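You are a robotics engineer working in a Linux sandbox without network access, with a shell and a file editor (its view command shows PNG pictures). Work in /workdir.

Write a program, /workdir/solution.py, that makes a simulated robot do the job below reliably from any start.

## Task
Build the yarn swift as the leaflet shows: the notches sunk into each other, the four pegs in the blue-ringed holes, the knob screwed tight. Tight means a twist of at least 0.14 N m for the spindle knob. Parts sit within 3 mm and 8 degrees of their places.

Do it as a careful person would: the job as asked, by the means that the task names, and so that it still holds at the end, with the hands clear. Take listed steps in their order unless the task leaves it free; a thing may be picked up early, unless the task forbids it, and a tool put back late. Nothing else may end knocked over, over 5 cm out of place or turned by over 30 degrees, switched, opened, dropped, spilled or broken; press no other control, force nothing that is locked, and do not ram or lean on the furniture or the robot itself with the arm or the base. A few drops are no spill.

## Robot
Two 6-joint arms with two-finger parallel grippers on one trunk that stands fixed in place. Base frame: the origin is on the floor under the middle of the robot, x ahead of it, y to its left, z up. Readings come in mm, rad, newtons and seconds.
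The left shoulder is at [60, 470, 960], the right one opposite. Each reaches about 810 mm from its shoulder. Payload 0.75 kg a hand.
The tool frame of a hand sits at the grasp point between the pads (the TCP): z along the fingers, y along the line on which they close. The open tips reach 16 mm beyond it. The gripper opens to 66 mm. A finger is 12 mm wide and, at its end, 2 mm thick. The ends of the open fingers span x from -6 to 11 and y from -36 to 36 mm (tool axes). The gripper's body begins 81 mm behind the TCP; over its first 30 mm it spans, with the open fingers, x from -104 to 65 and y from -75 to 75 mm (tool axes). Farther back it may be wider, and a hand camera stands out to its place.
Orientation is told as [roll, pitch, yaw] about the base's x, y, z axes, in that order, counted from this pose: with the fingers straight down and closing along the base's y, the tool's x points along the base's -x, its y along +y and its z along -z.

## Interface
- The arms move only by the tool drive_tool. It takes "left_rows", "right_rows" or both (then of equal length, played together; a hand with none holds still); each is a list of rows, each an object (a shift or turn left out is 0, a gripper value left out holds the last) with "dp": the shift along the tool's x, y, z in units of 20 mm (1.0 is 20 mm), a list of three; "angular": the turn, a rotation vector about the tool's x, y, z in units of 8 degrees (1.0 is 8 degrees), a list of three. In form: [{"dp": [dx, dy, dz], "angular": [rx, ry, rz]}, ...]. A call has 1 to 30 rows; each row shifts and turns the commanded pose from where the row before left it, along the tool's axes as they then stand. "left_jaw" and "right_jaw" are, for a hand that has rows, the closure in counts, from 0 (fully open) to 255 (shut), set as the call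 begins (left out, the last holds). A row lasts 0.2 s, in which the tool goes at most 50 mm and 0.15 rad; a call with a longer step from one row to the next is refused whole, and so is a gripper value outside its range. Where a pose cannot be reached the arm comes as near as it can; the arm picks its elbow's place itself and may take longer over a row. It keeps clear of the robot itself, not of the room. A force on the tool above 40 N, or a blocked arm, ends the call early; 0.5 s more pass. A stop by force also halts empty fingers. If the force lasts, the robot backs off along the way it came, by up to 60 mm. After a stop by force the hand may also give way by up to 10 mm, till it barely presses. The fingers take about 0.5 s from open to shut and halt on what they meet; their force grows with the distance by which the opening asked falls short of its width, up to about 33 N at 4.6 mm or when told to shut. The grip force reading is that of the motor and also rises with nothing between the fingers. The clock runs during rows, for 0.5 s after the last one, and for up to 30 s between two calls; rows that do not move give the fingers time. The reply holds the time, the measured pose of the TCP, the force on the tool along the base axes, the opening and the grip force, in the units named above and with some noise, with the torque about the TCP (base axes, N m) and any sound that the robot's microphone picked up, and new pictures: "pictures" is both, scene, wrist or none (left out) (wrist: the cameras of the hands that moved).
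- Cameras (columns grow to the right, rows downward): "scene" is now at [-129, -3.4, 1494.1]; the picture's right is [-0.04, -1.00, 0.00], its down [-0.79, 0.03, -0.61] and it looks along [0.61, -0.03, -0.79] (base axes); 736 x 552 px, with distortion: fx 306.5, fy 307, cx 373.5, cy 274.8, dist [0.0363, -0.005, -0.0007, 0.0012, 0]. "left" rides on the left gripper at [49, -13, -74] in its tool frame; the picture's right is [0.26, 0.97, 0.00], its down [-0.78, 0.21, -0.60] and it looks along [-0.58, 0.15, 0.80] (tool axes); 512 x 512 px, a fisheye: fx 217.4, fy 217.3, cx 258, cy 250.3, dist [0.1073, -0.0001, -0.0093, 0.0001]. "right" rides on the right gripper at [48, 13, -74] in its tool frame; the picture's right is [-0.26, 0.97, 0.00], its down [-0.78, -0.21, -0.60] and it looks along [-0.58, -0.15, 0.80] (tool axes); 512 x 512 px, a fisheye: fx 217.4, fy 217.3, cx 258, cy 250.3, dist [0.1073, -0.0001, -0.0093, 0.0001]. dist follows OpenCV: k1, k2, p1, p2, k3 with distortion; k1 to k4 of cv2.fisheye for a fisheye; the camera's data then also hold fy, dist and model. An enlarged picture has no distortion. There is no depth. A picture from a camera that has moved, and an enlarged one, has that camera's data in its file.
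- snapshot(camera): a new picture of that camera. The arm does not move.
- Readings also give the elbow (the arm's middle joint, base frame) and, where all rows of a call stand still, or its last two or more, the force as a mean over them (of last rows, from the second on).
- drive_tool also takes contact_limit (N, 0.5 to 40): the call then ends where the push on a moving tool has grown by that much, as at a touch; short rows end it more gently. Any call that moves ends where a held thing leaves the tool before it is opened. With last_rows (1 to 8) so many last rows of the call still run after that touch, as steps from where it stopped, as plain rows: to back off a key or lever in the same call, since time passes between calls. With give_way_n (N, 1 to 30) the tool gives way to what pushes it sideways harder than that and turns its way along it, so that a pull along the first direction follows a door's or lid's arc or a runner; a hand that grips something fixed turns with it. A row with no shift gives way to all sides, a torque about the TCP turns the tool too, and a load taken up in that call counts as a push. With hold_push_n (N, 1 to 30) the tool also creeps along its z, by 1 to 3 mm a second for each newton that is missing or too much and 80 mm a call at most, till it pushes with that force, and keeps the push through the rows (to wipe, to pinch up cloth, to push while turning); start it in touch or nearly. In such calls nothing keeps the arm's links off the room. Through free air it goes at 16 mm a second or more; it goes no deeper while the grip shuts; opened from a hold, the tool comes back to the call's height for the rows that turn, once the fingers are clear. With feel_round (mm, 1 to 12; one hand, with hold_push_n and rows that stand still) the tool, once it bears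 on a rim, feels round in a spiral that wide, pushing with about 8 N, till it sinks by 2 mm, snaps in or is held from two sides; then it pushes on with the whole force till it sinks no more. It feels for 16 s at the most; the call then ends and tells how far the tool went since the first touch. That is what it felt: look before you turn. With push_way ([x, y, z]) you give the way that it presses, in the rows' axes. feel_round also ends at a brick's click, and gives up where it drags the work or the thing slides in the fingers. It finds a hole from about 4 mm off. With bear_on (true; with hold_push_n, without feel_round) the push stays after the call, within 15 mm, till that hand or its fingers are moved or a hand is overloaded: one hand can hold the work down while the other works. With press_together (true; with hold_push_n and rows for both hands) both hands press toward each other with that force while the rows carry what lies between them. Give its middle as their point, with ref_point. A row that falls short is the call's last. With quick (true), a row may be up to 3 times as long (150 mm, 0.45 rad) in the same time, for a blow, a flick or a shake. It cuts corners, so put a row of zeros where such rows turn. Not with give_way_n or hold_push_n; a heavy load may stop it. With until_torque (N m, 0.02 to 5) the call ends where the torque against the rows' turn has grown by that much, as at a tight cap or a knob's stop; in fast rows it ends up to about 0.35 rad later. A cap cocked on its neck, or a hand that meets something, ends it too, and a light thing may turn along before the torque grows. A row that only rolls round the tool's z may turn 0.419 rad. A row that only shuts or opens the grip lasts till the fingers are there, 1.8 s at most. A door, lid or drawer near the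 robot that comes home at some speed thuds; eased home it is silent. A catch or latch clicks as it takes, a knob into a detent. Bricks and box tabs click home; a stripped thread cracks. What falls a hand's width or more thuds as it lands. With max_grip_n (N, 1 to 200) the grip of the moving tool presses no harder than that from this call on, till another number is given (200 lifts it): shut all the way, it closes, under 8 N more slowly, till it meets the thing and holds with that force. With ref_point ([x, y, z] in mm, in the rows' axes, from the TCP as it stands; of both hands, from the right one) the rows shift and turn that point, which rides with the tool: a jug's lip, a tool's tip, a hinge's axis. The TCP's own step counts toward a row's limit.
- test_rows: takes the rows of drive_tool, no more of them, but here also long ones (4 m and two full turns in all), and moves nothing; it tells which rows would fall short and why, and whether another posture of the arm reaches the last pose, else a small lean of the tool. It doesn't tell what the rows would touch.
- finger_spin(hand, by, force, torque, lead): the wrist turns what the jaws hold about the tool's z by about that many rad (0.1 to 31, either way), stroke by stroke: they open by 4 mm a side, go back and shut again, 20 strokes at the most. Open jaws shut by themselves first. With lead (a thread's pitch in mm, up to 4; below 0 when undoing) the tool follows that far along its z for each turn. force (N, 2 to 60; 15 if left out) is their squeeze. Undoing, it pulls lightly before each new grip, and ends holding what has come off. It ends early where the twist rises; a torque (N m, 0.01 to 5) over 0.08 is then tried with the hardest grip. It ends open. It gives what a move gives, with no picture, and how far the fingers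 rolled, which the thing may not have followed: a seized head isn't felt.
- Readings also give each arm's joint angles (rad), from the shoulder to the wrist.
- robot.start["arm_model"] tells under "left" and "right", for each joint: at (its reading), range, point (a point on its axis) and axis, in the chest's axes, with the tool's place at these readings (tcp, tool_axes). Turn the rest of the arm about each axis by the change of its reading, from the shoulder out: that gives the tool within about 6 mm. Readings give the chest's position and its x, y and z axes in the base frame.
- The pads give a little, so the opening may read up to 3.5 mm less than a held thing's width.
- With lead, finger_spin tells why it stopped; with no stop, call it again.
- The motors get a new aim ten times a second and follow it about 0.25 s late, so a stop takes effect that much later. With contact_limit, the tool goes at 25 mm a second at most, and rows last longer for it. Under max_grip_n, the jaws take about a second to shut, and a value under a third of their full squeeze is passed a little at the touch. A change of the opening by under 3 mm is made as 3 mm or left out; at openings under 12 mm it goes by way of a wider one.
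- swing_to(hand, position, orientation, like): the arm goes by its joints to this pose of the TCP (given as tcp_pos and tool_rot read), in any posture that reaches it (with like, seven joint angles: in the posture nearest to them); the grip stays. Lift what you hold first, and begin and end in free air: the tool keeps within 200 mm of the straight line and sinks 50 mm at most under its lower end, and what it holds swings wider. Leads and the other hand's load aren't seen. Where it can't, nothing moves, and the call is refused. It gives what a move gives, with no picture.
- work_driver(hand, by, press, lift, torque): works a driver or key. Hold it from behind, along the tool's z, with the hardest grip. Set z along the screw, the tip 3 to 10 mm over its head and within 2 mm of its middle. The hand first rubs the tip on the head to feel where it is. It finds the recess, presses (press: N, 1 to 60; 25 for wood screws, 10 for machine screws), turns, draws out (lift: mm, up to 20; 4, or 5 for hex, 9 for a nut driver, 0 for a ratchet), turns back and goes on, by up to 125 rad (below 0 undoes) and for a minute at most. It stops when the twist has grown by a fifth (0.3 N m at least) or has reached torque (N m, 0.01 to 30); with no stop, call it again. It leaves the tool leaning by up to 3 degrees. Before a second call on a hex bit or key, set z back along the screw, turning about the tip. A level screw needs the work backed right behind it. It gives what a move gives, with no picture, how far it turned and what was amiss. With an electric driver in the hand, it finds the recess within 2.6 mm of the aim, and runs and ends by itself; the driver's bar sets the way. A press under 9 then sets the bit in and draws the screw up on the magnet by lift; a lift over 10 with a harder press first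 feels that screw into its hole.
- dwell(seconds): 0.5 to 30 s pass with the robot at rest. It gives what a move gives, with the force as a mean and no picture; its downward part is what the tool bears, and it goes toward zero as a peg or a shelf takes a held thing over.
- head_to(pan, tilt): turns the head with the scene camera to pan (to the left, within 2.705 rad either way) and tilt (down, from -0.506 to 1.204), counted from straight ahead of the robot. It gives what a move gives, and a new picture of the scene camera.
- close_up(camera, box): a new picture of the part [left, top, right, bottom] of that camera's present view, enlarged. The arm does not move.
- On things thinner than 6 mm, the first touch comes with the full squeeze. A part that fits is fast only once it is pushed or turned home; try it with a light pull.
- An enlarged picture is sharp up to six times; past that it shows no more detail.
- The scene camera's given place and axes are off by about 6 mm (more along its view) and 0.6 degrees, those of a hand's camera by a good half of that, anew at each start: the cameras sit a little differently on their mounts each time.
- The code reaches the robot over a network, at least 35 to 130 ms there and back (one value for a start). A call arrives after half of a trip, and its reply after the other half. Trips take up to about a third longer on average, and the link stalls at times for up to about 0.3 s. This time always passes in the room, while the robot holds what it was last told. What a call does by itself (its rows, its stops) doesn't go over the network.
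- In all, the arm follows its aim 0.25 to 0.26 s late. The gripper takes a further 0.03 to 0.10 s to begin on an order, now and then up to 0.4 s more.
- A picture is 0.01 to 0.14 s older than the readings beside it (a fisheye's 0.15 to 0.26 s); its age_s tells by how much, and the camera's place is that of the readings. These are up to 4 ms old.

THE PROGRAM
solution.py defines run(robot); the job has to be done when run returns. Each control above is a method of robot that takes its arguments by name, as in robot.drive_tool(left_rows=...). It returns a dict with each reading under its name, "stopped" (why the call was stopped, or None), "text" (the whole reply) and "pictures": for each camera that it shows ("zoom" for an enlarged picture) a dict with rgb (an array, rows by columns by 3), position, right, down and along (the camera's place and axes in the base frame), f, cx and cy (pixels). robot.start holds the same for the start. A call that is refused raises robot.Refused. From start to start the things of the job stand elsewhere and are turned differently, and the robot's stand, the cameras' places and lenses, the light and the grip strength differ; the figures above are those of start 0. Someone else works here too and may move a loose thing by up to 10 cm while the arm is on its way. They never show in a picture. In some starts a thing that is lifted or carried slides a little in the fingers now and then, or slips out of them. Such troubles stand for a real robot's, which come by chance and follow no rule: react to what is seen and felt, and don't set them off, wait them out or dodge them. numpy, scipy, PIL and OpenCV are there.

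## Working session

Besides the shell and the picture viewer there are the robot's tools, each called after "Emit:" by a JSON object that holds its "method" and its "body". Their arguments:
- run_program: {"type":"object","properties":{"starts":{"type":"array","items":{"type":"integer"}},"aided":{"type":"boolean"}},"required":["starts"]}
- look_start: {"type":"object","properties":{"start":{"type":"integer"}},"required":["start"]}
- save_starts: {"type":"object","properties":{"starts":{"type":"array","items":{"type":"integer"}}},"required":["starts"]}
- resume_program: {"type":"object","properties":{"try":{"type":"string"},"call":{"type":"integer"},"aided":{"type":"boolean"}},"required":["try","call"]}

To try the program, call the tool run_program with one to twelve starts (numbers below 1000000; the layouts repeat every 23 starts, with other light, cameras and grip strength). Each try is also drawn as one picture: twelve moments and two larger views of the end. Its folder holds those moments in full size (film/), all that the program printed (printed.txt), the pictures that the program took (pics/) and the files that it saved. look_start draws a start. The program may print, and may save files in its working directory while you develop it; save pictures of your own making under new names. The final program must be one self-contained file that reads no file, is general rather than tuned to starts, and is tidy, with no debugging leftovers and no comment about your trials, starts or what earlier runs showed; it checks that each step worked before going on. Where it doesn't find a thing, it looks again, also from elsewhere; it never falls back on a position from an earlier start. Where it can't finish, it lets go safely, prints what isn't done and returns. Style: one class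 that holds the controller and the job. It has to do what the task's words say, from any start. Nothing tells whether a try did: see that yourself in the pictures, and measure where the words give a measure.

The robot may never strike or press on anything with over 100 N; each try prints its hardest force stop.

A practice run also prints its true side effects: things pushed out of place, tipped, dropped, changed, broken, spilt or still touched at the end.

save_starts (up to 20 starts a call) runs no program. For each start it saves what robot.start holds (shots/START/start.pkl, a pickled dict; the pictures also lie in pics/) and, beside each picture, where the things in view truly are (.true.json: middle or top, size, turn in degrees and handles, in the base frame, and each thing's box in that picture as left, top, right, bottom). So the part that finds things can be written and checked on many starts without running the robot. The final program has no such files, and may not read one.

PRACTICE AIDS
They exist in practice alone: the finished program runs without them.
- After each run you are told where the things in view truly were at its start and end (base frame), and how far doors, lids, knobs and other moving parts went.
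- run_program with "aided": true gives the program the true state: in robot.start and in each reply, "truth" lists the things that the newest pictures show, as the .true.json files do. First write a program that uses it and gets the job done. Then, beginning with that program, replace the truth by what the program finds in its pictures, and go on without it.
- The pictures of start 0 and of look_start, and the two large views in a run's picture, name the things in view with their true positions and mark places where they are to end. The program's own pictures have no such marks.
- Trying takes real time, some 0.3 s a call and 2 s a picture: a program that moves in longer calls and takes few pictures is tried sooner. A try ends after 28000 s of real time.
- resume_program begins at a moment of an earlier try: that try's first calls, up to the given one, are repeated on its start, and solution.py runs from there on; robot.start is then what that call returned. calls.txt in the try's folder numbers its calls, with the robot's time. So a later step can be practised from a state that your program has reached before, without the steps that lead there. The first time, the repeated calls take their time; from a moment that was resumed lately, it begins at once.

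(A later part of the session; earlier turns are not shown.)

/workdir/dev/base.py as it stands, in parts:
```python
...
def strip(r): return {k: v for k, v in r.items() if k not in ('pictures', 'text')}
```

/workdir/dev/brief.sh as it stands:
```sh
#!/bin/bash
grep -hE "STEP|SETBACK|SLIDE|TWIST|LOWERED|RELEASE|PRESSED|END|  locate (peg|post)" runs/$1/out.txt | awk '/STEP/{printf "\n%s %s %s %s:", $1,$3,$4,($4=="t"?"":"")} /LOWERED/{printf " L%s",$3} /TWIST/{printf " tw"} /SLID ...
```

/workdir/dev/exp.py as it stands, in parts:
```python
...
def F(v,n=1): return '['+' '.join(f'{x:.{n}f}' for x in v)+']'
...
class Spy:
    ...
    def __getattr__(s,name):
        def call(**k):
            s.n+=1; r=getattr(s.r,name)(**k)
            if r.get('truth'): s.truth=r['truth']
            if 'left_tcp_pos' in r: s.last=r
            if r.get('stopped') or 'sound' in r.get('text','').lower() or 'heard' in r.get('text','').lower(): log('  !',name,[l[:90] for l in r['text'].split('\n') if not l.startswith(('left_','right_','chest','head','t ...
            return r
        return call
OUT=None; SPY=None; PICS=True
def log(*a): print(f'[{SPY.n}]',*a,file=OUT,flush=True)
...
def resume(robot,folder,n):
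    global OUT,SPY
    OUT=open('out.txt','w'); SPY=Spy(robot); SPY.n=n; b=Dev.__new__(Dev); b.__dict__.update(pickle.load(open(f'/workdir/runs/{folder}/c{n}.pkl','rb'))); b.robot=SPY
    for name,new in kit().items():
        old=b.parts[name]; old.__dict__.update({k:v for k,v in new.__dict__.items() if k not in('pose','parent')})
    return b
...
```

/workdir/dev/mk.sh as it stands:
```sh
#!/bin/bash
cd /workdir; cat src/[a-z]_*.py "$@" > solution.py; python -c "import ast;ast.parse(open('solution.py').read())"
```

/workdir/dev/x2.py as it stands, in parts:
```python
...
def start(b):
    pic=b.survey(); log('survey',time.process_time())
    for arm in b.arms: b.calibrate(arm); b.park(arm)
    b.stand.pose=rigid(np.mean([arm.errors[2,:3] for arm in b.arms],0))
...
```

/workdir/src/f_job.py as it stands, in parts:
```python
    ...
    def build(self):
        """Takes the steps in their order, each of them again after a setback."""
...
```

Emit:
{"method": "run_program", "body": {"starts": [124,131,132,133,134,135,136,137,146]}}

```text
start 124: the program ran to its end; ended at 707 s after 335 calls; force stops 0; side effects: none; picture: runs/048_start124/film.png
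truly, at the start (base frame, mm): long swift foot middle [409.0, -12.0, 785.0], turned -62.0 degrees; short swift foot middle [379.0, 274.0, 750.0], turned 172.0 degrees; tall spacer middle [365.0, -207.0, 755.0], turned 158.0 degrees; lower swift arm middle [324.0, 443.0, 749.0], turned 9.0 degrees; upper swift arm middle [377.0, 343.0, 749.0], turned 0.0 degrees; nylon washer middle [189.0, 25.0, 745.0], turned -109.0 degrees; skein peg middle [503.0, -207.0, 802.0], turned -68.0 degrees; skein peg middle [519.0, -247.0, 802.0], turned -68.0 degrees; skein peg middle [535.0, -287.0, 802.0], turned -68.0 degrees; skein peg middle [551.0, -327.0, 802.0], turned -68.0 degrees; yarn guide post middle [567.0, -367.0, 810.0], turned -68.0 degrees; spindle knob middle [313.0, -379.0, 751.0], turned -77.0 degrees; peg block middle [535.0, -287.0, 752.0], turned -68.0 degrees; swift leaflet middle [719.0, -38.0, 873.0], turned -89.0 degrees
truly, at the end (base frame, mm): long swift foot middle [426.0, -29.0, 785.0], turned -30.0 degrees; short swift foot middle [391.0, -9.0, 750.0], turned -120.0 degrees; lower swift arm middle [391.0, -10.0, 799.0], turned -164.0 degrees; upper swift arm middle [391.0, -9.0, 799.0], turned 106.0 degrees; skein peg middle [503.0, -207.0, 802.0], turned -68.0 degrees; skein peg middle [519.0, -247.0, 802.0], turned -68.0 degrees; skein peg middle [535.0, -287.0, 802.0], turned -68.0 degrees; skein peg middle [551.0, -327.0, 802.0], turned -68.0 degrees; yarn guide post middle [567.0, -367.0, 810.0], turned -68.0 degrees; spindle knob middle [313.0, -379.0, 751.0], turned -77.0 degrees
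washer: the fingers missed the washer
washer: the fingers missed the washer
washer: the washer is not where it was
washer: the washer is not where it was
washer: the washer is not where it was
washer: the washer is not where it was
Not done: washer, knob, peg 1, peg 2, peg 3, peg 4, post, final check

start 131: the program ran to its end; ended at 292 s after 127 calls; force stops 0; side effects: none; picture: runs/048_start131/film.png
truly, at the start (base frame, mm): long swift foot middle [460.0, -50.0, 785.0], turned -171.0 degrees; short swift foot middle [399.0, 166.0, 750.0], turned 174.0 degrees; tall spacer middle [298.0, -269.0, 755.0], turned 74.0 degrees; lower swift arm middle [563.0, 377.0, 749.0], turned 172.0 degrees; upper swift arm middle [554.0, 279.0, 749.0], turned -7.0 degrees; nylon washer middle [374.0, -281.0, 745.0], turned -170.0 degrees; skein peg middle [628.0, -303.0, 802.0], turned -110.0 degrees; skein peg middle [613.0, -344.0, 802.0], turned -110.0 degrees; skein peg middle [599.0, -384.0, 802.0], turned -110.0 degrees; skein peg middle [584.0, -424.0, 802.0], turned -110.0 degrees; yarn guide post middle [569.0, -465.0, 810.0], turned -110.0 degrees; spindle knob middle [490.0, -384.0, 751.0], turned -146.0 degrees
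truly, at the end (base frame, mm): long swift foot middle [367.0, -42.0, 785.0], turned -89.0 degrees; short swift foot middle [494.0, 191.0, 758.0], turned 177.0 degrees; tall spacer middle [298.0, -269.0, 755.0], turned 74.0 degrees; lower swift arm middle [563.0, 377.0, 749.0], turned 172.0 degrees; upper swift arm middle [554.0, 279.0, 749.0], turned -7.0 degrees; nylon washer middle [374.0, -281.0, 745.0], turned -170.0 degrees; skein peg middle [628.0, -303.0, 802.0], turned -110.0 degrees; skein peg middle [613.0, -344.0, 802.0], turned -110.0 degrees; skein peg middle [599.0, -384.0, 802.0], turned -110.0 degrees; skein peg middle [584.0, -424.0, 802.0], turned -110.0 degrees; yarn guide post middle [569.0, -465.0, 810.0], turned -110.0 degrees; spindle knob middle [490.0, -384.0, 751.0], turned -146.0 degrees
short foot: the short foot has slipped out of the fingers
short foot: the short foot is not where it was
short foot: the fingers missed the short foot
short foot: the fingers missed the short foot
short foot: the fingers missed the short foot
short foot: the short foot is not where it was
Not done: short foot, spacer, lower arm, upper arm, washer, knob, peg 1, peg 2, peg 3, peg 4, post, final check

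start 132: the program ran to its end; ended at 1022 s after 520 calls; force stops 0; side effects: none; picture: runs/048_start132/film.png
truly, at the start (base frame, mm): long swift foot middle [383.0, -294.0, 785.0], turned -109.0 degrees; short swift foot middle [380.0, 34.0, 750.0], turned -90.0 degrees; tall spacer middle [301.0, -48.0, 755.0], turned -78.0 degrees; lower swift arm middle [473.0, 449.0, 749.0], turned -148.0 degrees; upper swift arm middle [504.0, 289.0, 749.0], turned -4.0 degrees; nylon washer middle [568.0, -153.0, 745.0], turned 179.0 degrees; skein peg middle [522.0, -240.0, 802.0], turned -84.0 degrees; skein peg middle [527.0, -283.0, 802.0], turned -84.0 degrees; skein peg middle [532.0, -326.0, 802.0], turned -84.0 degrees; skein peg middle [537.0, -368.0, 802.0], turned -84.0 degrees; yarn guide post middle [542.0, -411.0, 810.0], turned -84.0 degrees; spindle knob middle [411.0, -532.0, 751.0], turned -43.0 degrees; peg block middle [532.0, -326.0, 752.0], turned -84.0 degrees
truly, at the end (base frame, mm): long swift foot middle [360.0, -39.0, 785.0], turned -78.0 degrees; short swift foot middle [351.0, 0.0, 750.0], turned -169.0 degrees; lower swift arm middle [351.0, 0.0, 799.0], turned 146.0 degrees; upper swift arm middle [351.0, 0.0, 799.0], turned 56.0 degrees; nylon washer middle [351.0, 0.0, 813.0], turned -140.0 degrees; skein peg middle [443.0, -61.0, 847.0], turned 57.0 degrees; skein peg middle [260.0, 61.0, 847.0], turned 55.0 degrees; skein peg middle [289.0, -92.0, 847.0], turned 147.0 degrees; skein peg middle [413.0, 90.0, 847.0], turned 58.0 degrees; yarn guide post middle [389.0, -178.0, 806.0], turned -65.0 degrees; spindle knob middle [351.0, 0.0, 830.0], turned 62.0 degrees
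knob: the long foot is not where it was
peg 1: the peg 1 does not sit in its place
post: the eye of the post is turned
post: the eye of the post is turned
The swift is built.

start 133: the program ran to its end; ended at 946 s after 528 calls; force stops 0; side effects: none; picture: runs/048_start133/film.png
truly, at the start (base frame, mm): long swift foot middle [532.0, -5.0, 785.0], turned 95.0 degrees; short swift foot middle [630.0, 17.0, 750.0], turned -106.0 degrees; tall spacer middle [614.0, -215.0, 755.0], turned 17.0 degrees; lower swift arm middle [599.0, 450.0, 749.0], turned 18.0 degrees; upper swift arm middle [538.0, 264.0, 749.0], turned 20.0 degrees; nylon washer middle [375.0, -158.0, 745.0], turned 136.0 degrees; skein peg middle [560.0, -279.0, 802.0], turned -75.0 degrees; skein peg middle [571.0, -321.0, 802.0], turned -75.0 degrees; skein peg middle [582.0, -362.0, 802.0], turned -75.0 degrees; skein peg middle [593.0, -404.0, 802.0], turned -75.0 degrees; yarn guide post middle [604.0, -446.0, 810.0], turned -75.0 degrees; spindle knob middle [486.0, -224.0, 751.0], turned 23.0 degrees
truly, at the end (base frame, mm): long swift foot middle [412.0, -65.0, 785.0], turned -33.0 degrees; short swift foot middle [379.0, -43.0, 750.0], turned 58.0 degrees; lower swift arm middle [379.0, -43.0, 799.0], turned 11.0 degrees; upper swift arm middle [378.0, -43.0, 799.0], turned -80.0 degrees; nylon washer middle [379.0, -43.0, 813.0], turned 122.0 degrees; skein peg middle [486.0, -24.0, 847.0], turned 9.0 degrees; skein peg middle [270.0, -63.0, 847.0], turned 10.0 degrees; skein peg middle [399.0, -151.0, 847.0], turned 101.0 degrees; skein peg middle [358.0, 64.0, 847.0], turned 14.0 degrees; yarn guide post middle [531.0, -144.0, 806.0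], turned -34.0 degrees; spindle knob middle [379.0, -43.0, 830.0], turned 116.0 degrees
post: the eye of the post is turned
post: the eye of the post is turned
post: the eye of the post is turned
The swift is built.

start 134: the program ran to its end; ended at 959 s after 480 calls; force stops 0; side effects: none; picture: runs/048_start134/film.png
truly, at the start (base frame, mm): long swift foot middle [493.0, -112.0, 785.0], turned 84.0 degrees; short swift foot middle [432.0, 152.0, 750.0], turned 19.0 degrees; tall spacer middle [411.0, -176.0, 755.0], turned -119.0 degrees; lower swift arm middle [450.0, 383.0, 749.0], turned -30.0 degrees; upper swift arm middle [454.0, 252.0, 749.0], turned 0.0 degrees; nylon washer middle [295.0, -172.0, 745.0], turned -87.0 degrees; skein peg middle [615.0, -328.0, 802.0], turned -128.0 degrees; skein peg middle [589.0, -362.0, 802.0], turned -128.0 degrees; skein peg middle [563.0, -396.0, 802.0], turned -128.0 degrees; skein peg middle [536.0, -430.0, 802.0], turned -128.0 degrees; yarn guide post middle [510.0, -464.0, 810.0], turned -128.0 degrees; spindle knob middle [281.0, -445.0, 751.0], turned 116.0 degrees; peg block middle [563.0, -396.0, 752.0], turned -128.0 degrees
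truly, at the end (base frame, mm): long swift foot middle [419.0, -46.0, 785.0], turned -32.0 degrees; short swift foot middle [385.0, -25.0, 750.0], turned -121.0 degrees; tall spacer middle [386.0, -25.0, 775.0], turned -150.0 degrees; lower swift arm middle [385.0, -24.0, 799.0], turned -166.0 degrees; upper swift arm middle [385.0, -24.0, 799.0], turned -75.0 degrees; nylon washer middle [385.0, -25.0, 813.0], turned -112.0 degrees; skein peg middle [356.0, 83.0, 847.0], turned -164.0 degrees; skein peg middle [491.0, -16.0, 747.0], turned -72.0 degrees; skein peg middle [278.0, -51.0, 847.0], turned -88.0 degrees; skein peg middle [413.0, -131.0, 847.0], turned -75.0 degrees; yarn guide post middle [539.0, -121.0, 806.0], turned 148.0 degrees; spindle knob middle [385.0, -25.0, 830.0], turned -89.0 degrees
final check: the peg 1 has left its place
peg 1: no hand can take the peg 1 to its place
peg 1: no hand can take the peg 1 to its place
peg 1: no hand can take the peg 1 to its place
peg 1: no hand can take the peg 1 to its place
peg 1: no hand can take the peg 1 to its place
peg 1: no hand can take the peg 1 to its place
Not done: peg 1, final check

start 135: the program ran to its end; ended at 1070 s after 576 calls; force stops 0; side effects: none; picture: runs/048_start135/film.png
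truly, at the start (base frame, mm): long swift foot middle [505.0, 103.0, 785.0], turned 12.0 degrees; short swift foot middle [624.0, 224.0, 750.0], turned 0.0 degrees; tall spacer middle [488.0, -429.0, 755.0], turned 134.0 degrees; lower swift arm middle [552.0, 418.0, 749.0], turned -5.0 degrees; upper swift arm middle [581.0, 314.0, 749.0], turned 2.0 degrees; nylon washer middle [370.0, -89.0, 745.0], turned 142.0 degrees; skein peg middle [636.0, -172.0, 802.0], turned -101.0 degrees; skein peg middle [628.0, -214.0, 802.0], turned -101.0 degrees; skein peg middle [620.0, -256.0, 802.0], turned -101.0 degrees; skein peg middle [611.0, -298.0, 802.0], turned -101.0 degrees; yarn guide post middle [603.0, -340.0, 810.0], turned -101.0 degrees; spindle knob middle [469.0, -290.0, 751.0], turned 91.0 degrees
truly, at the end (base frame, mm): long swift foot middle [408.0, -68.0, 785.0], turned -56.0 degrees; short swift foot middle [386.0, -35.0, 750.0], turned -145.0 degrees; lower swift arm middle [386.0, -35.0, 799.0], turned 168.0 degrees; upper swift arm middle [385.0, -35.0, 799.0], turned -102.0 degrees; nylon washer middle [385.0, -34.0, 813.0], turned 130.0 degrees; skein peg middle [494.0, -57.0, 847.0], turned -11.0 degrees; skein peg middle [280.0, -14.0, 847.0], turned 78.0 degrees; skein peg middle [363.0, -141.0, 847.0], turned -101.0 degrees; skein peg middle [407.0, 72.0, 847.0], turned -10.0 degrees; yarn guide post middle [487.0, -186.0, 806.0], turned -57.0 degrees; spindle knob middle [386.0, -35.0, 830.0], turned -76.0 degrees
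post: the eye of the post is turned
post: the eye of the post is turned
post: the eye of the post is turned
post: the eye of the post is turned
post: the eye of the post is turned
The swift is built.

start 136: the program ran to its end; ended at 863 s after 424 calls; force stops 0; side effects: none; picture: runs/048_start136/film.png
truly, at the start (base frame, mm): long swift foot middle [501.0, 101.0, 785.0], turned 79.0 degrees; short swift foot middle [355.0, 161.0, 750.0], turned -94.0 degrees; tall spacer middle [314.0, -137.0, 755.0], turned 1.0 degrees; lower swift arm middle [469.0, 443.0, 749.0], turned -177.0 degrees; upper swift arm middle [562.0, 362.0, 749.0], turned 1.0 degrees; nylon washer middle [387.0, -21.0, 745.0], turned -98.0 degrees; skein peg middle [386.0, -245.0, 802.0], turned -63.0 degrees; skein peg middle [405.0, -284.0, 802.0], turned -63.0 degrees; skein peg middle [424.0, -322.0, 802.0], turned -63.0 degrees; skein peg middle [443.0, -361.0, 802.0], turned -63.0 degrees; yarn guide post middle [463.0, -399.0, 810.0], turned -63.0 degrees; spindle knob middle [497.0, -151.0, 751.0], turned 92.0 degrees; peg block middle [424.0, -322.0, 752.0], turned -63.0 degrees; swift leaflet middle [804.0, -72.0, 873.0], turned -94.0 degrees
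truly, at the end (base frame, mm): long swift foot middle [359.0, 13.0, 785.0], turned 107.0 degrees; short swift foot middle [370.0, -25.0, 750.0], turned -163.0 degrees; tall spacer middle [371.0, -25.0, 775.0], turned -73.0 degrees; lower swift arm middle [371.0, -25.0, 799.0], turned -30.0 degrees; upper swift arm middle [370.0, -25.0, 799.0], turned -121.0 degrees; nylon washer middle [370.0, -25.0, 813.0], turned -156.0 degrees; skein peg middle [277.0, 29.0, 847.0], turned 149.0 degrees; skein peg middle [465.0, -81.0, 847.0], turned 58.0 degrees; skein peg middle [315.0, -120.0, 847.0], turned 151.0 degrees; skein peg middle [427.0, 69.0, 847.0], turned 60.0 degrees; yarn guide post middle [318.0, 149.0, 806.0], turned -73.0 degrees; spindle knob middle [370.0, -25.0, 830.0], turned -87.0 degrees
The swift is built.

start 137: the program ran to its end; ended at 799 s after 438 calls; force stops 0; side effects: none; picture: runs/048_start137/film.png
truly, at the start (base frame, mm): long swift foot middle [436.0, 81.0, 785.0], turned -45.0 degrees; short swift foot middle [494.0, 276.0, 750.0], turned 1.0 degrees; tall spacer middle [299.0, -396.0, 755.0], turned 50.0 degrees; lower swift arm middle [492.0, 549.0, 749.0], turned -165.0 degrees; upper swift arm middle [467.0, 354.0, 749.0], turned -1.0 degrees; nylon washer middle [599.0, 80.0, 745.0], turned -7.0 degrees; skein peg middle [522.0, -108.0, 802.0], turned -81.0 degrees; skein peg middle [529.0, -151.0, 802.0], turned -81.0 degrees; skein peg middle [535.0, -193.0, 802.0], turned -81.0 degrees; skein peg middle [541.0, -236.0, 802.0], turned -81.0 degrees; yarn guide post middle [548.0, -279.0, 810.0], turned -81.0 degrees; spindle knob middle [678.0, -233.0, 751.0], turned -133.0 degrees
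truly, at the end (base frame, mm): long swift foot middle [350.0, -42.0, 785.0], turned -111.0 degrees; short swift foot middle [364.0, -5.0, 750.0], turned 159.0 degrees; tall spacer middle [364.0, -5.0, 775.0], turned -62.0 degrees; lower swift arm middle [365.0, -5.0, 799.0], turned 114.0 degrees; upper swift arm middle [365.0, -5.0, 799.0], turned 23.0 degrees; nylon washer middle [364.0, -5.0, 813.0], turned -73.0 degrees; skein peg middle [408.0, -107.0, 847.0], turned -68.0 degrees; skein peg middle [319.0, 95.0, 847.0], turned 23.0 degrees; skein peg middle [465.0, 37.0, 847.0], turned 22.0 degrees; skein peg middle [263.0, -49.0, 847.0], turned -64.0 degrees; yarn guide post middle [299.0, -174.0, 806.0], turned 69.0 degrees; spindle knob middle [364.0, -5.0, 830.0], turned 47.0 degrees
lower arm: the lower arm is not where it was
The swift is built.

start 146: the program ran to its end; ended at 971 s after 503 calls; force stops 0; side effects: none; picture: runs/048_start146/film.png
truly, at the start (base frame, mm): long swift foot middle [504.0, 73.0, 785.0], turned 26.0 degrees; short swift foot middle [543.0, 242.0, 750.0], turned 22.0 degrees; tall spacer middle [591.0, -383.0, 755.0], turned 108.0 degrees; lower swift arm middle [514.0, 497.0, 749.0], turned 173.0 degrees; upper swift arm middle [440.0, 392.0, 749.0], turned -13.0 degrees; nylon washer middle [450.0, -110.0, 745.0], turned 139.0 degrees; skein peg middle [469.0, -172.0, 802.0], turned -80.0 degrees; skein peg middle [477.0, -214.0, 802.0], turned -80.0 degrees; skein peg middle [485.0, -257.0, 802.0], turned -80.0 degrees; skein peg middle [493.0, -299.0, 802.0], turned -80.0 degrees; yarn guide post middle [500.0, -341.0, 810.0], turned -80.0 degrees; spindle knob middle [542.0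, -100.0, 751.0], turned 134.0 degrees; peg block middle [485.0, -257.0, 752.0], turned -80.0 degrees
truly, at the end (base frame, mm): long swift foot middle [357.0, -32.0, 785.0], turned -102.0 degrees; short swift foot middle [365.0, 7.0, 750.0], turned -13.0 degrees; tall spacer middle [365.0, 6.0, 775.0], turned 16.0 degrees; lower swift arm middle [364.0, 7.0, 799.0], turned 118.0 degrees; upper swift arm middle [364.0, 7.0, 799.0], turned 29.0 degrees; nylon washer middle [365.0, 7.0, 813.0], turned -136.0 degrees; skein peg middle [311.0, 103.0, 847.0], turned 30.0 degrees; skein peg middle [416.0, -91.0, 847.0], turned 28.0 degrees; skein peg middle [267.0, -48.0, 847.0], turned 117.0 degrees; skein peg middle [459.0, 60.0, 847.0], turned 32.0 degrees; yarn guide post middle [329.0, -171.0, 806.0], turned 76.0 degrees; spindle knob middle [365.0, 7.0, 830.0], turned 0.0 degrees
knob: the knob is not where it was
peg 3: the peg 3 does not sit in its place
post: the eye of the post is turned
The swift is built.
```

```bash
cd /workdir; grep -n "STEP washer" -A32 runs/048_start124/out.txt | cut -c1-180 | head -50; grep -n "locate washer" runs/048_start124/out.txt | head -5;  ls runs/048_start124/o*.jpg | tail -32 | tr '\n' ' '
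```

```text
209:[163] STEP washer t 342.2
210-[163] TAKE washer left cost 3.3 at [0 -0 12] z [-0.41 0.00 -0.91] cpu 34
211-[165] travel [-0.5 0.7 49.9 -0.1 0.1 0.1] F [-1 2 1] gap 41.7
212-[166] look left hand [-0.1 -0.4 -0.3 0.0 -0.0 -0.0] | washer 0.93 [1.2 -0.0 -0.0 0.0 -0.0 0.0] | lower arm 1.00 [0.0 0.0 0.0 -0.0 -0.1 -0.1] 
213-[167]   move [-1.6 1.0 69.3 -0.3 0.1 0.0] F [2 -1 1] gap 41.7
214-[168]   move [-3.8 5.8 65.5 0.6 0.5 -0.0] F [1 -2 -0] gap 41.7
215-[169]   move [-6.7 13.1 64.8 2.1 1.2 0.2] F [2 -3 -1] gap 41.7
216-[170]   move [-6.7 13.0 68.8 2.1 1.0 0.1] F [2 -1 0] gap 41.7
217-[171] look left hand [-0.1 -0.1 -0.0 0.0 -0.0 -0.0] | washer 0.98 [0.3 -0.3 -0.0 -0.0 -0.0 -0.0] | lower arm 1.00 [-0.0 0.0 0.0 -0.0 -0.1 0.1] 
218-[172]   move [-9.0 14.9 88.3 1.6 0.6 -0.1] F [1 -0 3] gap 41.4
219-[173]   move [-10.0 16.3 88.5 1.9 1.1 -0.4] F [1 -1 7] gap 41.4
220-[174]   move [-10.4 19.1 88.4 1.7 1.1 -0.6] F [2 -1 8] gap 41.1
221-[175]   move [-9.6 20.1 87.8 2.0 0.8 -0.5] F [2 -2 9] gap 41.4
222-[176]   gap  F [2 -4 3] gap 0.0
223-[176] SETBACK Setback('the fingers missed the washer')
224-[176] RECOVER
225-[177]   gap  F [1 -1 1] gap 12.0
226-[178]   move [26.9 -60.7 64.2 -1.9 2.6 1.8] F [-3 5 -1] gap 12.0
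227-[180] travel [-13.3 -721.8 -35.1 35.6 18.3 136.2] F [2 -4 -0] gap 12.0
228-[184]   locate lower arm long foot [0.98 240.00] [0.2 0.6 0.0 -0.5 0.2 0.2] at [382 -14 790]
229-[184] SURVEY missing set() cpu 36
230:[184] STEP washer t 377.3
231-[184] TAKE washer left cost 2.7 at [0 -0 12] z [-0.41 0.00 -0.91] cpu 36
232-[186] travel [44.6 138.6 47.5 -9.2 -0.4 -44.8] F [0 -1 2] gap 41.1
233-[187] look left hand [-0.1 0.0 -0.3 -0.0 0.0 0.0] | washer 1.00 [-0.3 -0.8 -0.0 0.0 -0.0 0.0] | lower arm 0.00 [0.0 0.0 0.0 0.0 0.0 0.0] 
234-[188]   move [44.8 139.5 66.7 -9.3 -0.4 -44.9] F [0 0 0] gap 41.1
235-[189]   move [44.2 139.9 65.8 -9.0 -0.5 -45.4] F [-1 3 1] gap 41.1
236-[190]   move [44.4 137.5 67.2 -8.9 -0.7 -45.9] F [-1 2 0] gap 41.1
237-[191]   move [43.8 136.3 68.1 -8.8 -0.8 -46.4] F [-1 4 0] gap 41.1
238-[192] look left hand [-0.1 -0.0 -0.1 -0.0 0.0 0.0] | washer 0.95 [-0.2 -0.5 -0.0 0.0 -0.0 0.0] | lower arm 0.00 [0.0 0.0 0.0 0.0 0.0 0.0] 
239-[193]   move [42.8 135.5 84.5 -8.8 -0.7 -46.9] F [-1 2 1] gap 41.1
240-[194]   move [42.2 135.0 85.6 -8.6 -0.6 -47.2] F [-2 1 0] gap 41.1
241-[195]   move [41.8 134.5 85.5 -8.5 -0.8 -47.6] F [0 -1 -0] gap 41.1
242-[196]   move [41.8 134.5 85.5 -8.5 -0.8 -47.6] F [0 -1 0] gap 41.1
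243-[197]   gap  F [-0 1 -0] gap 0.0
244-[197] SETBACK Setback('the fingers missed the washer')
245-[197] RECOVER
246-[198]   gap  F [-1 1 0] gap 12.0
247-[199]   move [0.1 0.5 -55.2 0.2 -0.2 -0.3] F [-0 2 -1] gap 12.0
248-[201] travel [-404.3 -380.8 386.5 -22.4 57.3 -86.0] F [0 1 -2] gap 12.0
249-[205]   locate lower arm long foot [0.98 509.00] [-0.1 0.2 0.1 0.2 0.0 -0.1] at [383 -14 791]
250-[205] SURVEY missing set() cpu 37
251:[205] STEP washer t 402.6
252-[205] TAKE washer left cost 3.0 at [0 0 12] z [-0.41 0.00 -0.91] cpu 37
253-[208] travel [-223.5 132.1 366.5 40.8 7.3 58.2] F [1 -3 2] gap 41.1
254-[209] look left hand [0.0 0.0 0.0 0.0 0.0 0.0] | washer 0.00 [0.0 0.0 0.0 0.0 0.0 0.0] | lower arm 0.70 [0.0 0.0 0.0 0.0 0.0 0.0] 
255-[209]   locate washer long foot [0.00 0.00] [0.0 0.0 0.0 0.0 0.0 0.0] at [383 -14 808]
256-[209] SETBACK Setback('the washer is not where it was')
257-[209] RECOVER
258-[211] travel [-334.3 -550.6 278.4 -38.2 33.8 -114.3] F [1 2 -3] gap 41.1
57:[33]   locate washer None [0.79 19.00] [1.9 1.5 -0.0 -0.0 -0.0 0.0] at [179 23 740]
255:[209]   locate washer long foot [0.00 0.00] [0.0 0.0 0.0 0.0 0.0 0.0] at [383 -14 808]
260:[215]   locate washer long foot [0.00 0.00] [0.0 0.0 0.0 0.0 0.0 0.0] at [382 -13 808]
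264:[218]   locate washer long foot [0.00 0.00] [0.0 0.0 0.0 0.0 0.0 0.0] at [382 -13 808]
267:[221]   locate washer long foot [0.00 0.00] [0.0 0.0 0.0 0.0 0.0 0.0] at [382 -13 808]
runs/048_start124/o192.jpg runs/048_start124/o209.jpg runs/048_start124/o218.jpg runs/048_start124/o221.jpg runs/048_start124/o224.jpg runs/048_start124/o227.jpg runs/048_start124/o230.jpg runs/048_start124/o233.jpg runs/048_start124/o236.jpg runs/048_start124/o239.jpg runs/048_start124/o245.jpg runs/048_start124/o251.jpg runs/048_start124/o262.jpg runs/048_start124/o265.jpg runs/048_start124/o268.jpg runs/048_start124/o271.jpg runs/048_start124/o274.jpg runs/048_start124/o277.jpg runs/048_start124/o280.jpg runs/048_start124/o283.jpg runs/048_start124/o288.jpg runs/048_start124/o293.jpg runs/048_start124/o302.jpg runs/048_start124/o305.jpg runs/048_start124/o308.jpg runs/048_start124/o311.jpg runs/048_start124/o314.jpg runs/048_start124/o317.jpg runs/048_start124/o320.jpg runs/048_start124/o323.jpg runs/048_start124/o328.jpg runs/048_start124/o333.jpg 
```

```bash
cd /workdir; dev/brief.sh 048_start134 | head -18; grep -n "STEP post" -A50 runs/048_start134/out.txt | cut -c1-180 | head -52
```

```text
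[0] overview t :
[29] long foot :
[51] short foot : L14 R(1.2 1.3 16.0) P0.8
[83] spacer t : L14 R(-0.1 1.0 2.0)
[111] lower arm : L13 R(-0.0 -0.1 1.2)
[137] upper arm : L12 R(-0.4 0.1 14.3) P-0.2
[166] washer t : L9 R(-1.5 2.0 -0.2)
[190] knob t : L9
[274] peg 1 : L10 R(-67.5 0.5 7.5) sl sl L9 tw R(88.7 31.4 42.4)
[331] peg 2 : L11 tw R(0.6 -0.0 -0.7)
[360] peg 3 : L9 tw R(-1.0 -0.0 -0.9)
[384] peg 4 : L11 tw R(-0.3 -0.0 -1.2)
[414] post t : L11 R(-0.2 0.6 0.7)
[443] final check : !!
[458] peg 1 : !!
[464] peg 1 : !!
[468] peg 1 : !!
480:[414] STEP post t 849.0
481-[414] TAKE post right cost 0.5 at [0 0 52] z [0.39 0.11 -0.91] cpu 52
482-[416] travel [-3.3 -13.3 -3.1 -0.4 0.7 0.2] F [-1 0 1] gap 38.6
483-[417] look right hand [0.1 -0.1 0.3 0.0 -0.1 0.0] | block 1.00 [0.1 -0.2 0.0 -0.0 0.0 0.0] | lower arm 0.58 [-0.0 -0.0 0.0 0.0 0.0 0.3] 
484-[418]   move [-1.5 -5.1 0.7 -0.5 0.3 0.7] F [1 0 2] gap 38.6
485-[419]   move [0.3 -1.7 1.5 0.3 0.2 -0.4] F [1 -0 1] gap 38.6
486-[420]   move [-0.1 -1.4 -0.5 -0.1 -0.2 0.3] F [1 -0 0] gap 38.6
487-[421]   move [0.0 -0.1 -0.3 0.1 0.2 -0.3] F [-1 0 1] gap 38.6
488-[422] look right hand [0.1 -0.1 0.1 0.0 -0.0 -0.0] | block 1.00 [0.2 0.1 0.0 -0.0 0.0 0.1] | lower arm 0.74 [-0.0 -0.0 0.0 0.0 0.0 0.2] 
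489-[423]   move [-3.5 0.5 -3.3 -0.1 0.3 -0.1] F [-1 -0 2] gap 38.6
490-[424]   move [1.4 0.2 0.2 -0.0 -0.3 0.1] F [-3 0 -1] gap 38.6
491-[425]   move [-2.9 0.7 -1.7 0.1 0.4 -0.3] F [4 -0 -2] gap 38.6
492-[426]   move [-0.7 -0.4 -0.5 -0.4 -0.1 0.3] F [-3 1 1] gap 38.6
493-[427]   gap  F [-3 1 1] gap 12.2
494-[428]   move [1.0 0.5 0.1 -0.1 -0.2 0.3] F [-0 -0 -3] gap 12.2
495-[429] look right hand [-0.0 0.0 -0.0 -0.0 0.0 -0.0] | post 1.00 [0.7 -0.0 -0.7 -0.1 0.4 0.0] | lower arm 0.51 [-0.0 -0.0 -0.0 0.0 -0.0 0.9] 
496-[431] travel [-11.0 11.8 -3.6 1.3 0.4 -0.1] F [0 1 1] gap 12.2 h [-16.7 5.2 32.3]
497-[432] look right hand [-0.1 0.0 -0.4 0.0 0.1 0.0] | long foot 1.00 [0.9 0.0 -0.0 0.0 0.0 -0.2] | post 1.00 [-0.1 0.2 -0.0 0.0 0.4 0.0] | lower arm 1.00 [-0.0 0.0 0.0 0.1 -0.1 -
498-[433]   move [-7.9 4.8 -3.2 0.9 0.4 0.5] F [-2 -2 2] gap 12.2 h [-10.2 0.5 16.8]
499-[434]   locate post right [0.92 53.00] [1.6 0.2 -0.8 0.2 -2.3 0.0] at [524 -115 760]
500-[434] look right hand [-0.0 -0.0 0.0 -0.0 0.0 0.0] | post 0.98 [-0.1 0.1 0.1 0.1 0.3 0.0] | lower arm 1.00 [-0.0 0.0 0.0 -0.0 0.0 0.0] 
501-[435]   move [-0.6 1.1 0.5 0.2 -0.4 -0.0] F [-4 -4 0] gap 12.2 h [-0.9 1.0 20.6]
502-[436]   move [-0.7 1.4 1.3 -0.0 -0.0 -0.0] F [-4 -4 1] gap 12.2 h [-1.3 0.8 21.3]
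503-[437]   move [-0.4 1.0 1.0 0.0 -0.0 0.1] F [2 3 -0] gap 12.2 h [-0.8 0.7 21.0]
504-[438]   move [-0.9 0.1 -0.2 0.3 -0.1 -0.3] F [1 0 3] gap 12.2 h [-0.9 -0.1 14.8]
505-[439]   move [0.8 1.1 -0.0 0.0 -0.1 0.1] F [-2 -2 0] gap 12.2 h [0.2 1.4 8.8]
506-[440]   move [-0.3 0.5 0.8 0.1 -0.5 0.1] F [-2 -2 9] gap 12.2 h [-0.2 0.6 0.7]
507-[440] LOWERED 11 calls
508-[440] RELEASE post [-0.2 0.6 0.7 0.3 -0.3 0.1]
509-[441]   gap  F [0 0 1] gap 26.4
510-[442]   move [-1.6 2.4 2.3 0.5 -0.1 -0.1] F [1 1 -2] gap 26.4
511-[443] look right hand [-0.0 -0.0 -0.1 0.0 0.0 -0.0] | long foot 1.00 [0.1 -0.1 -0.0 0.0 0.0 0.1] | lower arm 1.00 [-0.0 -0.0 0.0 0.0 0.0 -0.1] 
512-[443]   locate post long foot [0.92 37.00] [0.3 -0.1 -2.1 -0.1 0.8 0.0] at [531 -120 742]
513-[443] STEP final check t 900.0
514-[445] travel [-1.4 -20.4 18.8 -1.1 0.5 0.5] F [2 -2 0] gap 26.4
515-[449]   locate lower arm long foot [0.85 551.00] [-0.8 -0.1 -0.2 -0.2 0.0 -0.0] at [375 -24 791]
516-[449]   locate peg 1 lower arm [0.23 48.00] [-0.1 -0.2 2.5 0.5 -0.0 0.0] at [482 4 795]
517-[449]   locate peg 1 None [0.46 65.00] [-0.0 -7.6 -6.8 -3.4 0.0 -0.0] at [451 -727 747]
518-[449] SURVEY missing {'peg 1'} cpu 57
519-[449]   locate post long foot [1.00 28.00] [0.1 0.1 -2.0 -0.1 0.6 -0.0] at [530 -120 742]
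520-[449] SETBACK Setback('the peg 1 has left its place')
521-[449] RECOVER
522-[453]   locate lower arm long foot [0.95 533.00] [-0.0 0.0 0.0 -0.0 -0.0 0.0] at [375 -23 791]
523-[453]   locate peg 1 lower arm [0.24 49.00] [-0.0 -0.2 3.1 0.8 -0.2 -0.0] at [482 4 796]
524-[453]   locate peg 1 lower arm [0.26 47.00] [0.0 -0.2 2.1 0.4 0.3 0.0] at [482 4 795]
525-[453] SURVEY missing {'peg 1'} cpu 59
526-[455] travel [-1.3 -3.5 0.1 -0.1 0.4 -0.2] F [-3 5 -1] gap 65.7
527-[456] look left hand [-0.2 0.3 -0.1 0.0 -0.0 0.0] | lower arm 0.83 [0.1 -0.1 0.0 -0.1 0.0 -0.0] 
528-[456]   locate peg 1 lower arm [0.00 0.00] [0.0 0.0 0.0 0.0 0.0 0.0] at [483 5 793]
529-[456]   locate peg 1 lower arm [0.00 0.00] [0.0 0.0 0.0 0.0 0.0 0.0] at [482 5 793]
530-[456]   locate peg 1 None [0.50 16.00] [-0.0 -0.5 9.5 -1.9 -0.0 0.0] at [176 -384 747]
```

```bash
cd /workdir; sed -n 163,168p runs/048_start124/calls.txt | cut -c1-400; grep -n "STEP peg 1" -A84 runs/048_start134/out.txt | cut -c1-200 | sed -n 1,86p
```

```text
163 342.4 s snapshot
164 349.8 s drive_tool
165 355.0 s drive_tool
166 355.1 s snapshot
167 356.9 s drive_tool
168 358.0 s drive_tool
300:[274] STEP peg 1 t 566.0
301-[274] TAKE peg 1 right cost 2.3 at [-0 0 53] z [-0.00 -0.69 -0.72] cpu 39
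302-[275] travel [1.6 -2.6 1.4 0.2 0.2 -0.2] F [4 3 -2] gap 27.4
303-[276] look right hand [0.7 0.0 0.5 0.0 0.1 -0.1] | block 0.99 [0.3 0.7 0.0 -0.0 -0.0 0.4] | lower arm 0.00 [0.0 0.0 0.0 0.0 0.0 0.0] 
304-[277]   move [0.9 1.6 0.5 0.0 -0.1 -0.0] F [1 1 1] gap 27.4
305-[278]   move [0.6 0.0 1.1 0.2 -0.1 0.6] F [4 3 -2] gap 27.4
306-[279] look right hand [-0.1 -0.0 -0.0 0.0 -0.0 -0.0] | block 1.00 [0.1 0.0 -0.0 0.0 -0.0 0.0] | lower arm 0.00 [0.0 0.0 0.0 0.0 0.0 0.0] 
307-[280]   move [-2.0 1.8 -2.6 -0.4 0.2 0.4] F [-3 -2 1] gap 27.4
308-[281]   move [-1.3 1.8 -0.6 -0.0 -0.1 0.3] F [2 1 -2] gap 27.4
309-[282]   move [-0.6 -1.0 -0.4 -0.0 0.1 -0.0] F [-1 -2 1] gap 27.4
310-[283]   gap  F [-2 -1 2] gap 12.5
311-[284]   move [0.1 0.0 -0.4 -0.2 0.1 0.2] F [0 0 -3] gap 12.5
312-[285]   locate peg 1 right [0.73 77.00] [-0.5 -3.3 -2.6 -2.7 0.4 0.0] at [582 -363 775]
313-[285] look right hand [-0.1 0.3 0.1 0.0 -0.1 0.0] | peg 1 0.82 [0.5 0.2 0.3 0.1 -0.7 -0.0] | lower arm 0.00 [0.0 0.0 0.0 0.0 0.0 0.0] 
314-[286] travel [0.5 -0.3 -1.7 0.1 0.1 0.1] F [-0 -1 -2] gap 12.5 h [0.0 -0.5 34.3]
315-[287]   locate peg 1 right [0.84 80.00] [-0.3 -2.0 -1.7 -0.3 -0.1 -0.0] at [581 -363 781]
316-[287] look right hand [-0.0 -0.0 -0.0 0.0 -0.0 -0.0] | block 1.00 [0.1 -0.2 -0.0 0.0 -0.0 0.0] | peg 1 0.86 [-0.0 0.1 0.0 0.1 0.1 -0.0] | lower arm 0.00 [0.0 0.0 0.0 0.0 0.0 0.0] 
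317-[288]   move [1.1 1.9 1.1 0.1 -0.2 0.2] F [2 0 1] gap 12.5 h [2.3 0.2 21.1]
318-[289]   locate peg 1 right [0.92 76.00] [0.0 0.3 0.3 -0.2 0.1 0.0] at [581 -359 769]
319-[289] look right hand [0.0 0.1 0.0 -0.0 -0.0 0.0] | peg 1 0.91 [-0.2 -0.2 -0.2 -0.1 0.2 -0.0] | lower arm 0.00 [0.0 0.0 0.0 0.0 0.0 0.0] 
320-[290]   move [0.3 1.5 1.0 0.3 0.1 -0.2] F [4 2 -2] gap 12.5 h [1.5 0.9 21.0]
321-[291]   move [0.8 -0.2 1.6 -0.1 -0.3 -0.2] F [2 2 -1] gap 12.5 h [0.4 -1.0 21.6]
322-[292]   move [-1.4 -0.2 -0.8 -0.1 0.3 0.2] F [2 1 -0] gap 12.5 h [-1.3 1.1 19.1]
323-[293]   move [-0.4 -0.2 2.0 -0.1 -0.1 -0.1] F [-2 -2 1] gap 12.5 h [-0.5 0.0 15.1]
324-[294]   move [-0.5 -0.2 1.6 -0.0 -0.2 -0.1] F [-2 -2 1] gap 12.5 h [-0.3 0.1 10.7]
325-[295]   move [-0.7 -0.0 -0.3 -0.1 0.1 -0.1] F [-3 -2 1] gap 12.5 h [-0.6 0.6 1.4]
326-[295] LOWERED 10 calls
327-[295] RELEASE peg 1 [-67.5 0.5 7.5 -0.1 0.2 -0.1]
328-[296]   gap  F [-1 -1 0] gap 26.4
329-[297]   move [1.4 0.1 -0.5 -0.3 0.2 -0.1] F [2 0 -2] gap 26.4
330-[297] TAKE peg 1 right cost 2.3 at [0 -0 53] z [-0.00 -0.69 -0.72] cpu 41
331-[298] travel [-0.3 -2.2 2.8 0.0 -0.2 -0.1] F [0 1 -2] gap 26.4
332-[299] look right hand [0.1 0.0 0.1 -0.0 0.0 -0.0] | block 1.00 [-0.3 -0.0 0.0 -0.0 -0.0 0.0] | lower arm 0.00 [0.0 0.0 0.0 0.0 0.0 0.0] 
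333-[300]   move [-2.0 1.4 0.6 0.0 0.0 -0.0] F [0 1 2] gap 26.4
334-[301]   move [-1.2 0.5 0.1 -0.3 0.1 0.1] F [-3 -1 1] gap 26.4
335-[302] look right hand [0.1 -0.0 0.1 -0.0 0.0 0.0] | block 1.00 [0.2 -0.1 0.0 -0.0 0.0 -0.0] | lower arm 0.00 [0.0 0.0 0.0 0.0 0.0 0.0] 
336-[303]   move [-0.8 -0.6 -1.4 0.0 -0.0 -0.2] F [-0 1 1] gap 26.4
337-[304]   gap  F [-0 0 6] gap 12.5
338-[305]   move [-0.1 0.6 -0.6 0.1 0.3 0.2] F [0 -0 -3] gap 12.5
339-[306]   locate peg 1 right [0.87 79.00] [0.2 1.5 0.8 3.5 -0.6 -0.0] at [577 -359 779]
340-[306] SLIDE peg 1 [-0.9 -0.1 0.9 -0.6 3.7 0.6]
341-[306] look right hand [-0.1 -0.1 0.0 0.0 -0.0 0.0] | peg 1 0.83 [0.6 2.1 0.1 3.7 -0.9 -0.0] | lower arm 0.00 [0.0 0.0 0.0 0.0 0.0 0.0] 
342-[308] travel [-23.2 -41.8 -26.0 -7.1 3.7 -0.1] F [-2 -6 1] gap 12.5 h [-55.8 -2.3 10.7]
343-[309]   locate peg 1 right [0.66 44.00] [-0.2 -0.9 -0.4 8.4 -0.9 -0.3] at [457 -48 802]
344-[309] SLIDE peg 1 [-4.3 -1.5 6.5 -1.0 7.6 1.4]
345-[309] look right hand [0.7 0.1 0.2 0.0 -0.1 0.0] | long foot 1.00 [-0.7 0.8 0.0 0.0 0.0 0.1] | peg 1 0.61 [-0.0 -0.9 -0.9 7.6 -1.7 -0.3] | lower arm 0.98 [-0.1 0.1 -0.1 0.0 0.1 -0.1] 
346-[310]   move [-14.8 -32.8 -1.6 0.2 0.9 0.0] F [-2 -4 -0] gap 12.5 h [-35.9 -3.5 18.3]
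347-[311]   locate peg 1 right [0.58 26.00] [-0.0 2.3 0.6 9.1 -1.2 -0.4] at [465 -29 812]
348-[311] look right hand [0.2 -0.1 -0.1 0.0 -0.0 -0.0] | peg 1 0.70 [-0.0 0.3 0.4 -0.7 0.6 -0.0] | lower arm 0.98 [-0.1 0.1 -0.0 0.0 0.0 0.0] 
349-[312]   move [-17.3 -35.0 -18.3 -0.9 0.8 -0.1] F [5 8 -2] gap 12.5 h [-40.1 -3.2 1.8]
350-[313]   move [-21.1 -35.8 6.3 1.1 0.5 -0.7] F [1 2 -2] gap 12.5 h [-41.0 0.6 26.2]
351-[314]   move [-24.6 -45.0 -8.5 0.5 1.0 -0.7] F [2 6 -1] gap 12.5 h [-51.4 -1.1 11.3]
352-[315]   move [-33.2 -58.7 -6.4 1.1 1.0 -1.1] F [-0 -0 -1] gap 12.5 h [-67.3 -0.4 -4.3]
353-[315] LOWERED 9 calls
354-[315] TWIST
355-[316]   move [65.1 52.1 41.0 -3.4 -14.2 -0.6] F [5 8 -3] gap 12.5
356-[317]   move [62.6 54.1 41.6 -2.9 -14.1 -0.5] F [5 7 -3] gap 12.5
357-[318]   move [64.0 52.6 41.3 -2.9 -14.3 -0.7] F [4 7 -2] gap 12.5
358-[319]   move [62.6 54.5 41.3 -2.8 -14.0 -0.6] F [4 7 -3] gap 12.5
359-[320]   move [64.5 53.2 42.5 -2.5 -14.1 -0.8] F [4 7 -2] gap 12.5
360-[321]   move [62.7 54.1 41.2 -2.8 -14.4 -0.5] F [4 8 -3] gap 12.5
361-[322]   move [64.9 53.2 41.7 -2.8 -14.3 -0.8] F [4 8 -2] gap 12.5
362-[323]   move [63.9 55.2 40.5 -3.0 -14.3 -0.5] F [5 8 -2] gap 12.5
363-[324]   move [64.4 54.5 42.4 -2.7 -14.3 -0.8] F [3 7 -3] gap 12.5
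364-[325]   move [64.1 56.2 41.4 -2.9 -14.6 -0.5] F [5 8 -3] gap 12.5
365-[326]   move [66.0 54.5 41.0 -2.9 -14.4 -0.6] F [4 8 -2] gap 12.5
366-[327]   move [64.1 54.6 41.7 -2.6 -14.4 -0.7] F [5 7 -3] gap 12.5
367-[328]   move [63.9 55.7 40.6 -2.6 -14.4 -0.6] F [4 8 -3] gap 12.5
368-[328] RELEASE peg 1 [88.7 31.4 42.4 -10.4 -8.6 44.2]
369-[329]   gap  F [1 1 -2] gap 26.4
370-[330]   move [24.4 -4.1 42.9 -2.6 -10.4 -4.6] F [-1 -2 -1] gap 26.4
371-[331] look right hand [0.0 0.0 0.0 0.0 0.0 0.0] | long foot 0.00 [0.0 0.0 0.0 0.0 0.0 0.0] | lower arm 0.00 [0.0 0.0 0.0 0.0 0.0 0.0] 
372-[331]   locate peg 1 lower arm [0.00 0.00] [0.0 0.0 0.0 0.0 0.0 0.0] at [482 5 793]
373-[331] STEP peg 2 t 696.2
374-[331] TAKE peg 2 right cost 0.6 at [-0 -0 52] z [-0.20 -0.35 -0.91] cpu 43
375-[333] travel [66.2 18.1 25.8 -0.2 -2.4 7.7] F [1 1 1] gap 38.6
376-[334] look right hand [0.1 0.0 0.2 0.0 0.0 -0.0] | block 1.00 [-0.4 0.4 0.0 -0.0 -0.0 0.0] | lower arm 0.00 [0.0 0.0 0.0 0.0 0.0 0.0] 
377-[335]   move [44.3 15.7 12.2 -0.5 -1.3 4.9] F [7 3 -1] gap 38.6
378-[336]   move [20.6 4.7 6.3 0.0 -0.8 1.7] F [6 2 -0] gap 38.6
379-[337]   move [10.9 3.6 4.2 -0.1 -0.0 1.0] F [5 2 -1] gap 38.6
380-[338]   move [6.5 2.0 3.1 -0.1 -0.1 0.3] F [5 1 -2] gap 38.6
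381-[339] look right hand [0.1 -0.0 0.3 -0.0 -0.0 0.0] | block 1.00 [0.1 0.3 0.0 0.0 0.0 0.1] | lower arm 0.00 [0.0 0.0 0.0 0.0 0.0 0.0] 
382-[340]   move [3.5 2.9 0.1 -0.1 -0.1 0.5] F [-0 1 0] gap 38.6
383-[341]   move [2.5 1.0 0.9 0.3 -0.1 0.5] F [3 2 -2] gap 38.6
384-[342]   move [0.9 0.7 0.8 0.3 0.0 0.4] F [5 2 -1] gap 38.6
--
```

```bash
cd /workdir; python - <<'E'
s=open('dev/exp.py').read()
old=s[s.index("            if r.get('stopped') or 'sound'"):s.index("            return r\n        return call")]
new='''            odd=[l[:220] for l in r.get('text','').split('\\n') if l.strip() and not l.startswith(('left_','right_','chest','head','t:','left j','right j'))]
            if odd and name in ('drive_tool','swing_to','test_rows'): log('  !',name,odd)
'''
open('dev/exp.py','w').write(s.replace(old,new))
E
cat > dev/x11.py <<'E'
class Stop(BaseException): pass
class Dev(Dev):
    def lead(s,arm,commands,*a,**k):
        r=super().lead(arm,commands,*a,**k)
        if SPY.n>305: log('   cmd',F(arm.command,2),'is',F(arm.joints,2),SPY.last[arm.side+'_joint angles'])
        if SPY.n>312: raise Stop()
        return r
def run(robot):
    try: resume(robot,'048_start134',274).build()
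    except Stop: pass
E
dev/mk.sh dev/exp.py dev/x11.py
```

```text
(no output)
```

Emit:
{"method": "resume_program", "body": {"try": "048_start134", "call": 274}}

```text
start 134: the program ran to its end; ended at 638 s after 39 calls; force stops 0; side effects: sw peg3 is still touched; picture: runs/049_start134/film.png
truly, at the start (base frame, mm): long swift foot middle [493.0, -112.0, 785.0], turned 84.0 degrees; short swift foot middle [432.0, 152.0, 750.0], turned 19.0 degrees; tall spacer middle [411.0, -176.0, 755.0], turned -119.0 degrees; lower swift arm middle [450.0, 383.0, 749.0], turned -30.0 degrees; upper swift arm middle [454.0, 252.0, 749.0], turned 0.0 degrees; nylon washer middle [295.0, -172.0, 745.0], turned -87.0 degrees; skein peg middle [615.0, -328.0, 802.0], turned -128.0 degrees; skein peg middle [589.0, -362.0, 802.0], turned -128.0 degrees; skein peg middle [563.0, -396.0, 802.0], turned -128.0 degrees; skein peg middle [536.0, -430.0, 802.0], turned -128.0 degrees; yarn guide post middle [510.0, -464.0, 810.0], turned -128.0 degrees; spindle knob middle [281.0, -445.0, 751.0], turned 116.0 degrees; peg block middle [563.0, -396.0, 752.0], turned -128.0 degrees
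truly, at the end (base frame, mm): long swift foot middle [419.0, -46.0, 785.0], turned -32.0 degrees; short swift foot middle [385.0, -25.0, 750.0], turned -121.0 degrees; tall spacer middle [386.0, -25.0, 775.0], turned -150.0 degrees; lower swift arm middle [385.0, -25.0, 799.0], turned -167.0 degrees; upper swift arm middle [385.0, -25.0, 799.0], turned -77.0 degrees; nylon washer middle [385.0, -25.0, 813.0], turned -113.0 degrees; skein peg middle [616.0, -327.0, 802.0], turned -128.0 degrees; skein peg middle [492.0, 1.0, 847.0], turned -76.0 degrees; skein peg middle [279.0, -50.0, 867.0], turned -122.0 degrees; skein peg middle [537.0, -429.0, 802.0], turned -128.0 degrees; yarn guide post middle [510.0, -463.0, 810.0], turned -128.0 degrees; spindle knob middle [385.0, -25.0, 830.0], turned -89.0 degrees; swift leaflet middle [711.0, -51.0, 873.0], turned -93.0 degrees
```

```bash
cd /workdir; grep -E "  ! |cmd|travel|TAKE" runs/049_start134/out.txt | cut -c1-420 | awk '!seen[substr($0,7,60)]++' | head -40
```

```text
[274] TAKE peg 1 right cost 2.3 at [-0 0 53] z [-0.00 -0.69 -0.72] cpu 1
[275] travel [2.2 -2.6 1.3 0.2 0.2 -0.3] F [4 2 -1] gap 27.4
[287] travel [-3.1 1.3 0.0 -0.1 -0.2 -0.0] F [-0 1 1] gap 12.5 h [3.1 0.5 36.0]
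[300] TAKE peg 2 right cost 0.6 at [-0 0 52] z [-0.20 -0.35 -0.91] cpu 3
[301] travel [0.3 0.2 -0.2 -0.0 -0.2 -0.4] F [1 -1 1] gap 38.6
[307]    cmd [0.32 -0.66 1.20 -0.52 1.05 1.72] is [0.32 -0.66 1.20 -0.52 1.06 1.72] [0.319, 0.719, 0.0, 1.396, -0.515, 1.061, 1.717]
[309]    cmd [0.32 -0.74 1.17 -0.50 1.12 1.68] is [0.32 -0.71 1.19 -0.50 1.12 1.68] [0.319, 0.665, 0.0, 1.388, -0.499, 1.119, 1.684]
[311]    cmd [1.23 -0.68 0.95 -0.34 1.60 2.31] is [1.23 -0.67 0.93 -0.34 1.61 2.31] [1.234, 0.709, 0.0, 1.131, -0.34, 1.607, 2.307]
[311] travel [-1.4 3.3 -0.5 0.3 -0.0 0.0] F [0 1 1] gap 12.5 h [2.4 3.0 35.5]
[313]    cmd [1.22 -0.71 0.99 -0.34 1.54 2.32] is [1.23 -0.67 0.98 -0.34 1.55 2.32] [1.227, 0.709, 0.0, 1.18, -0.337, 1.55, 2.318]
```

```bash
cd /workdir; cat > dev/x12.py <<'E'
def run(robot):
    print(robot.start['text']); print(robot.start['stopped'], [k for k in robot.start])
    for side in ('left','right'):
        r=robot.test_rows(**{side+'_rows':[{'dp':[0,0,0.5]}]*8}); print({k:v for k,v in r.items()})
E
dev/mk.sh dev/exp.py dev/x12.py
```

```text
(no output)
```

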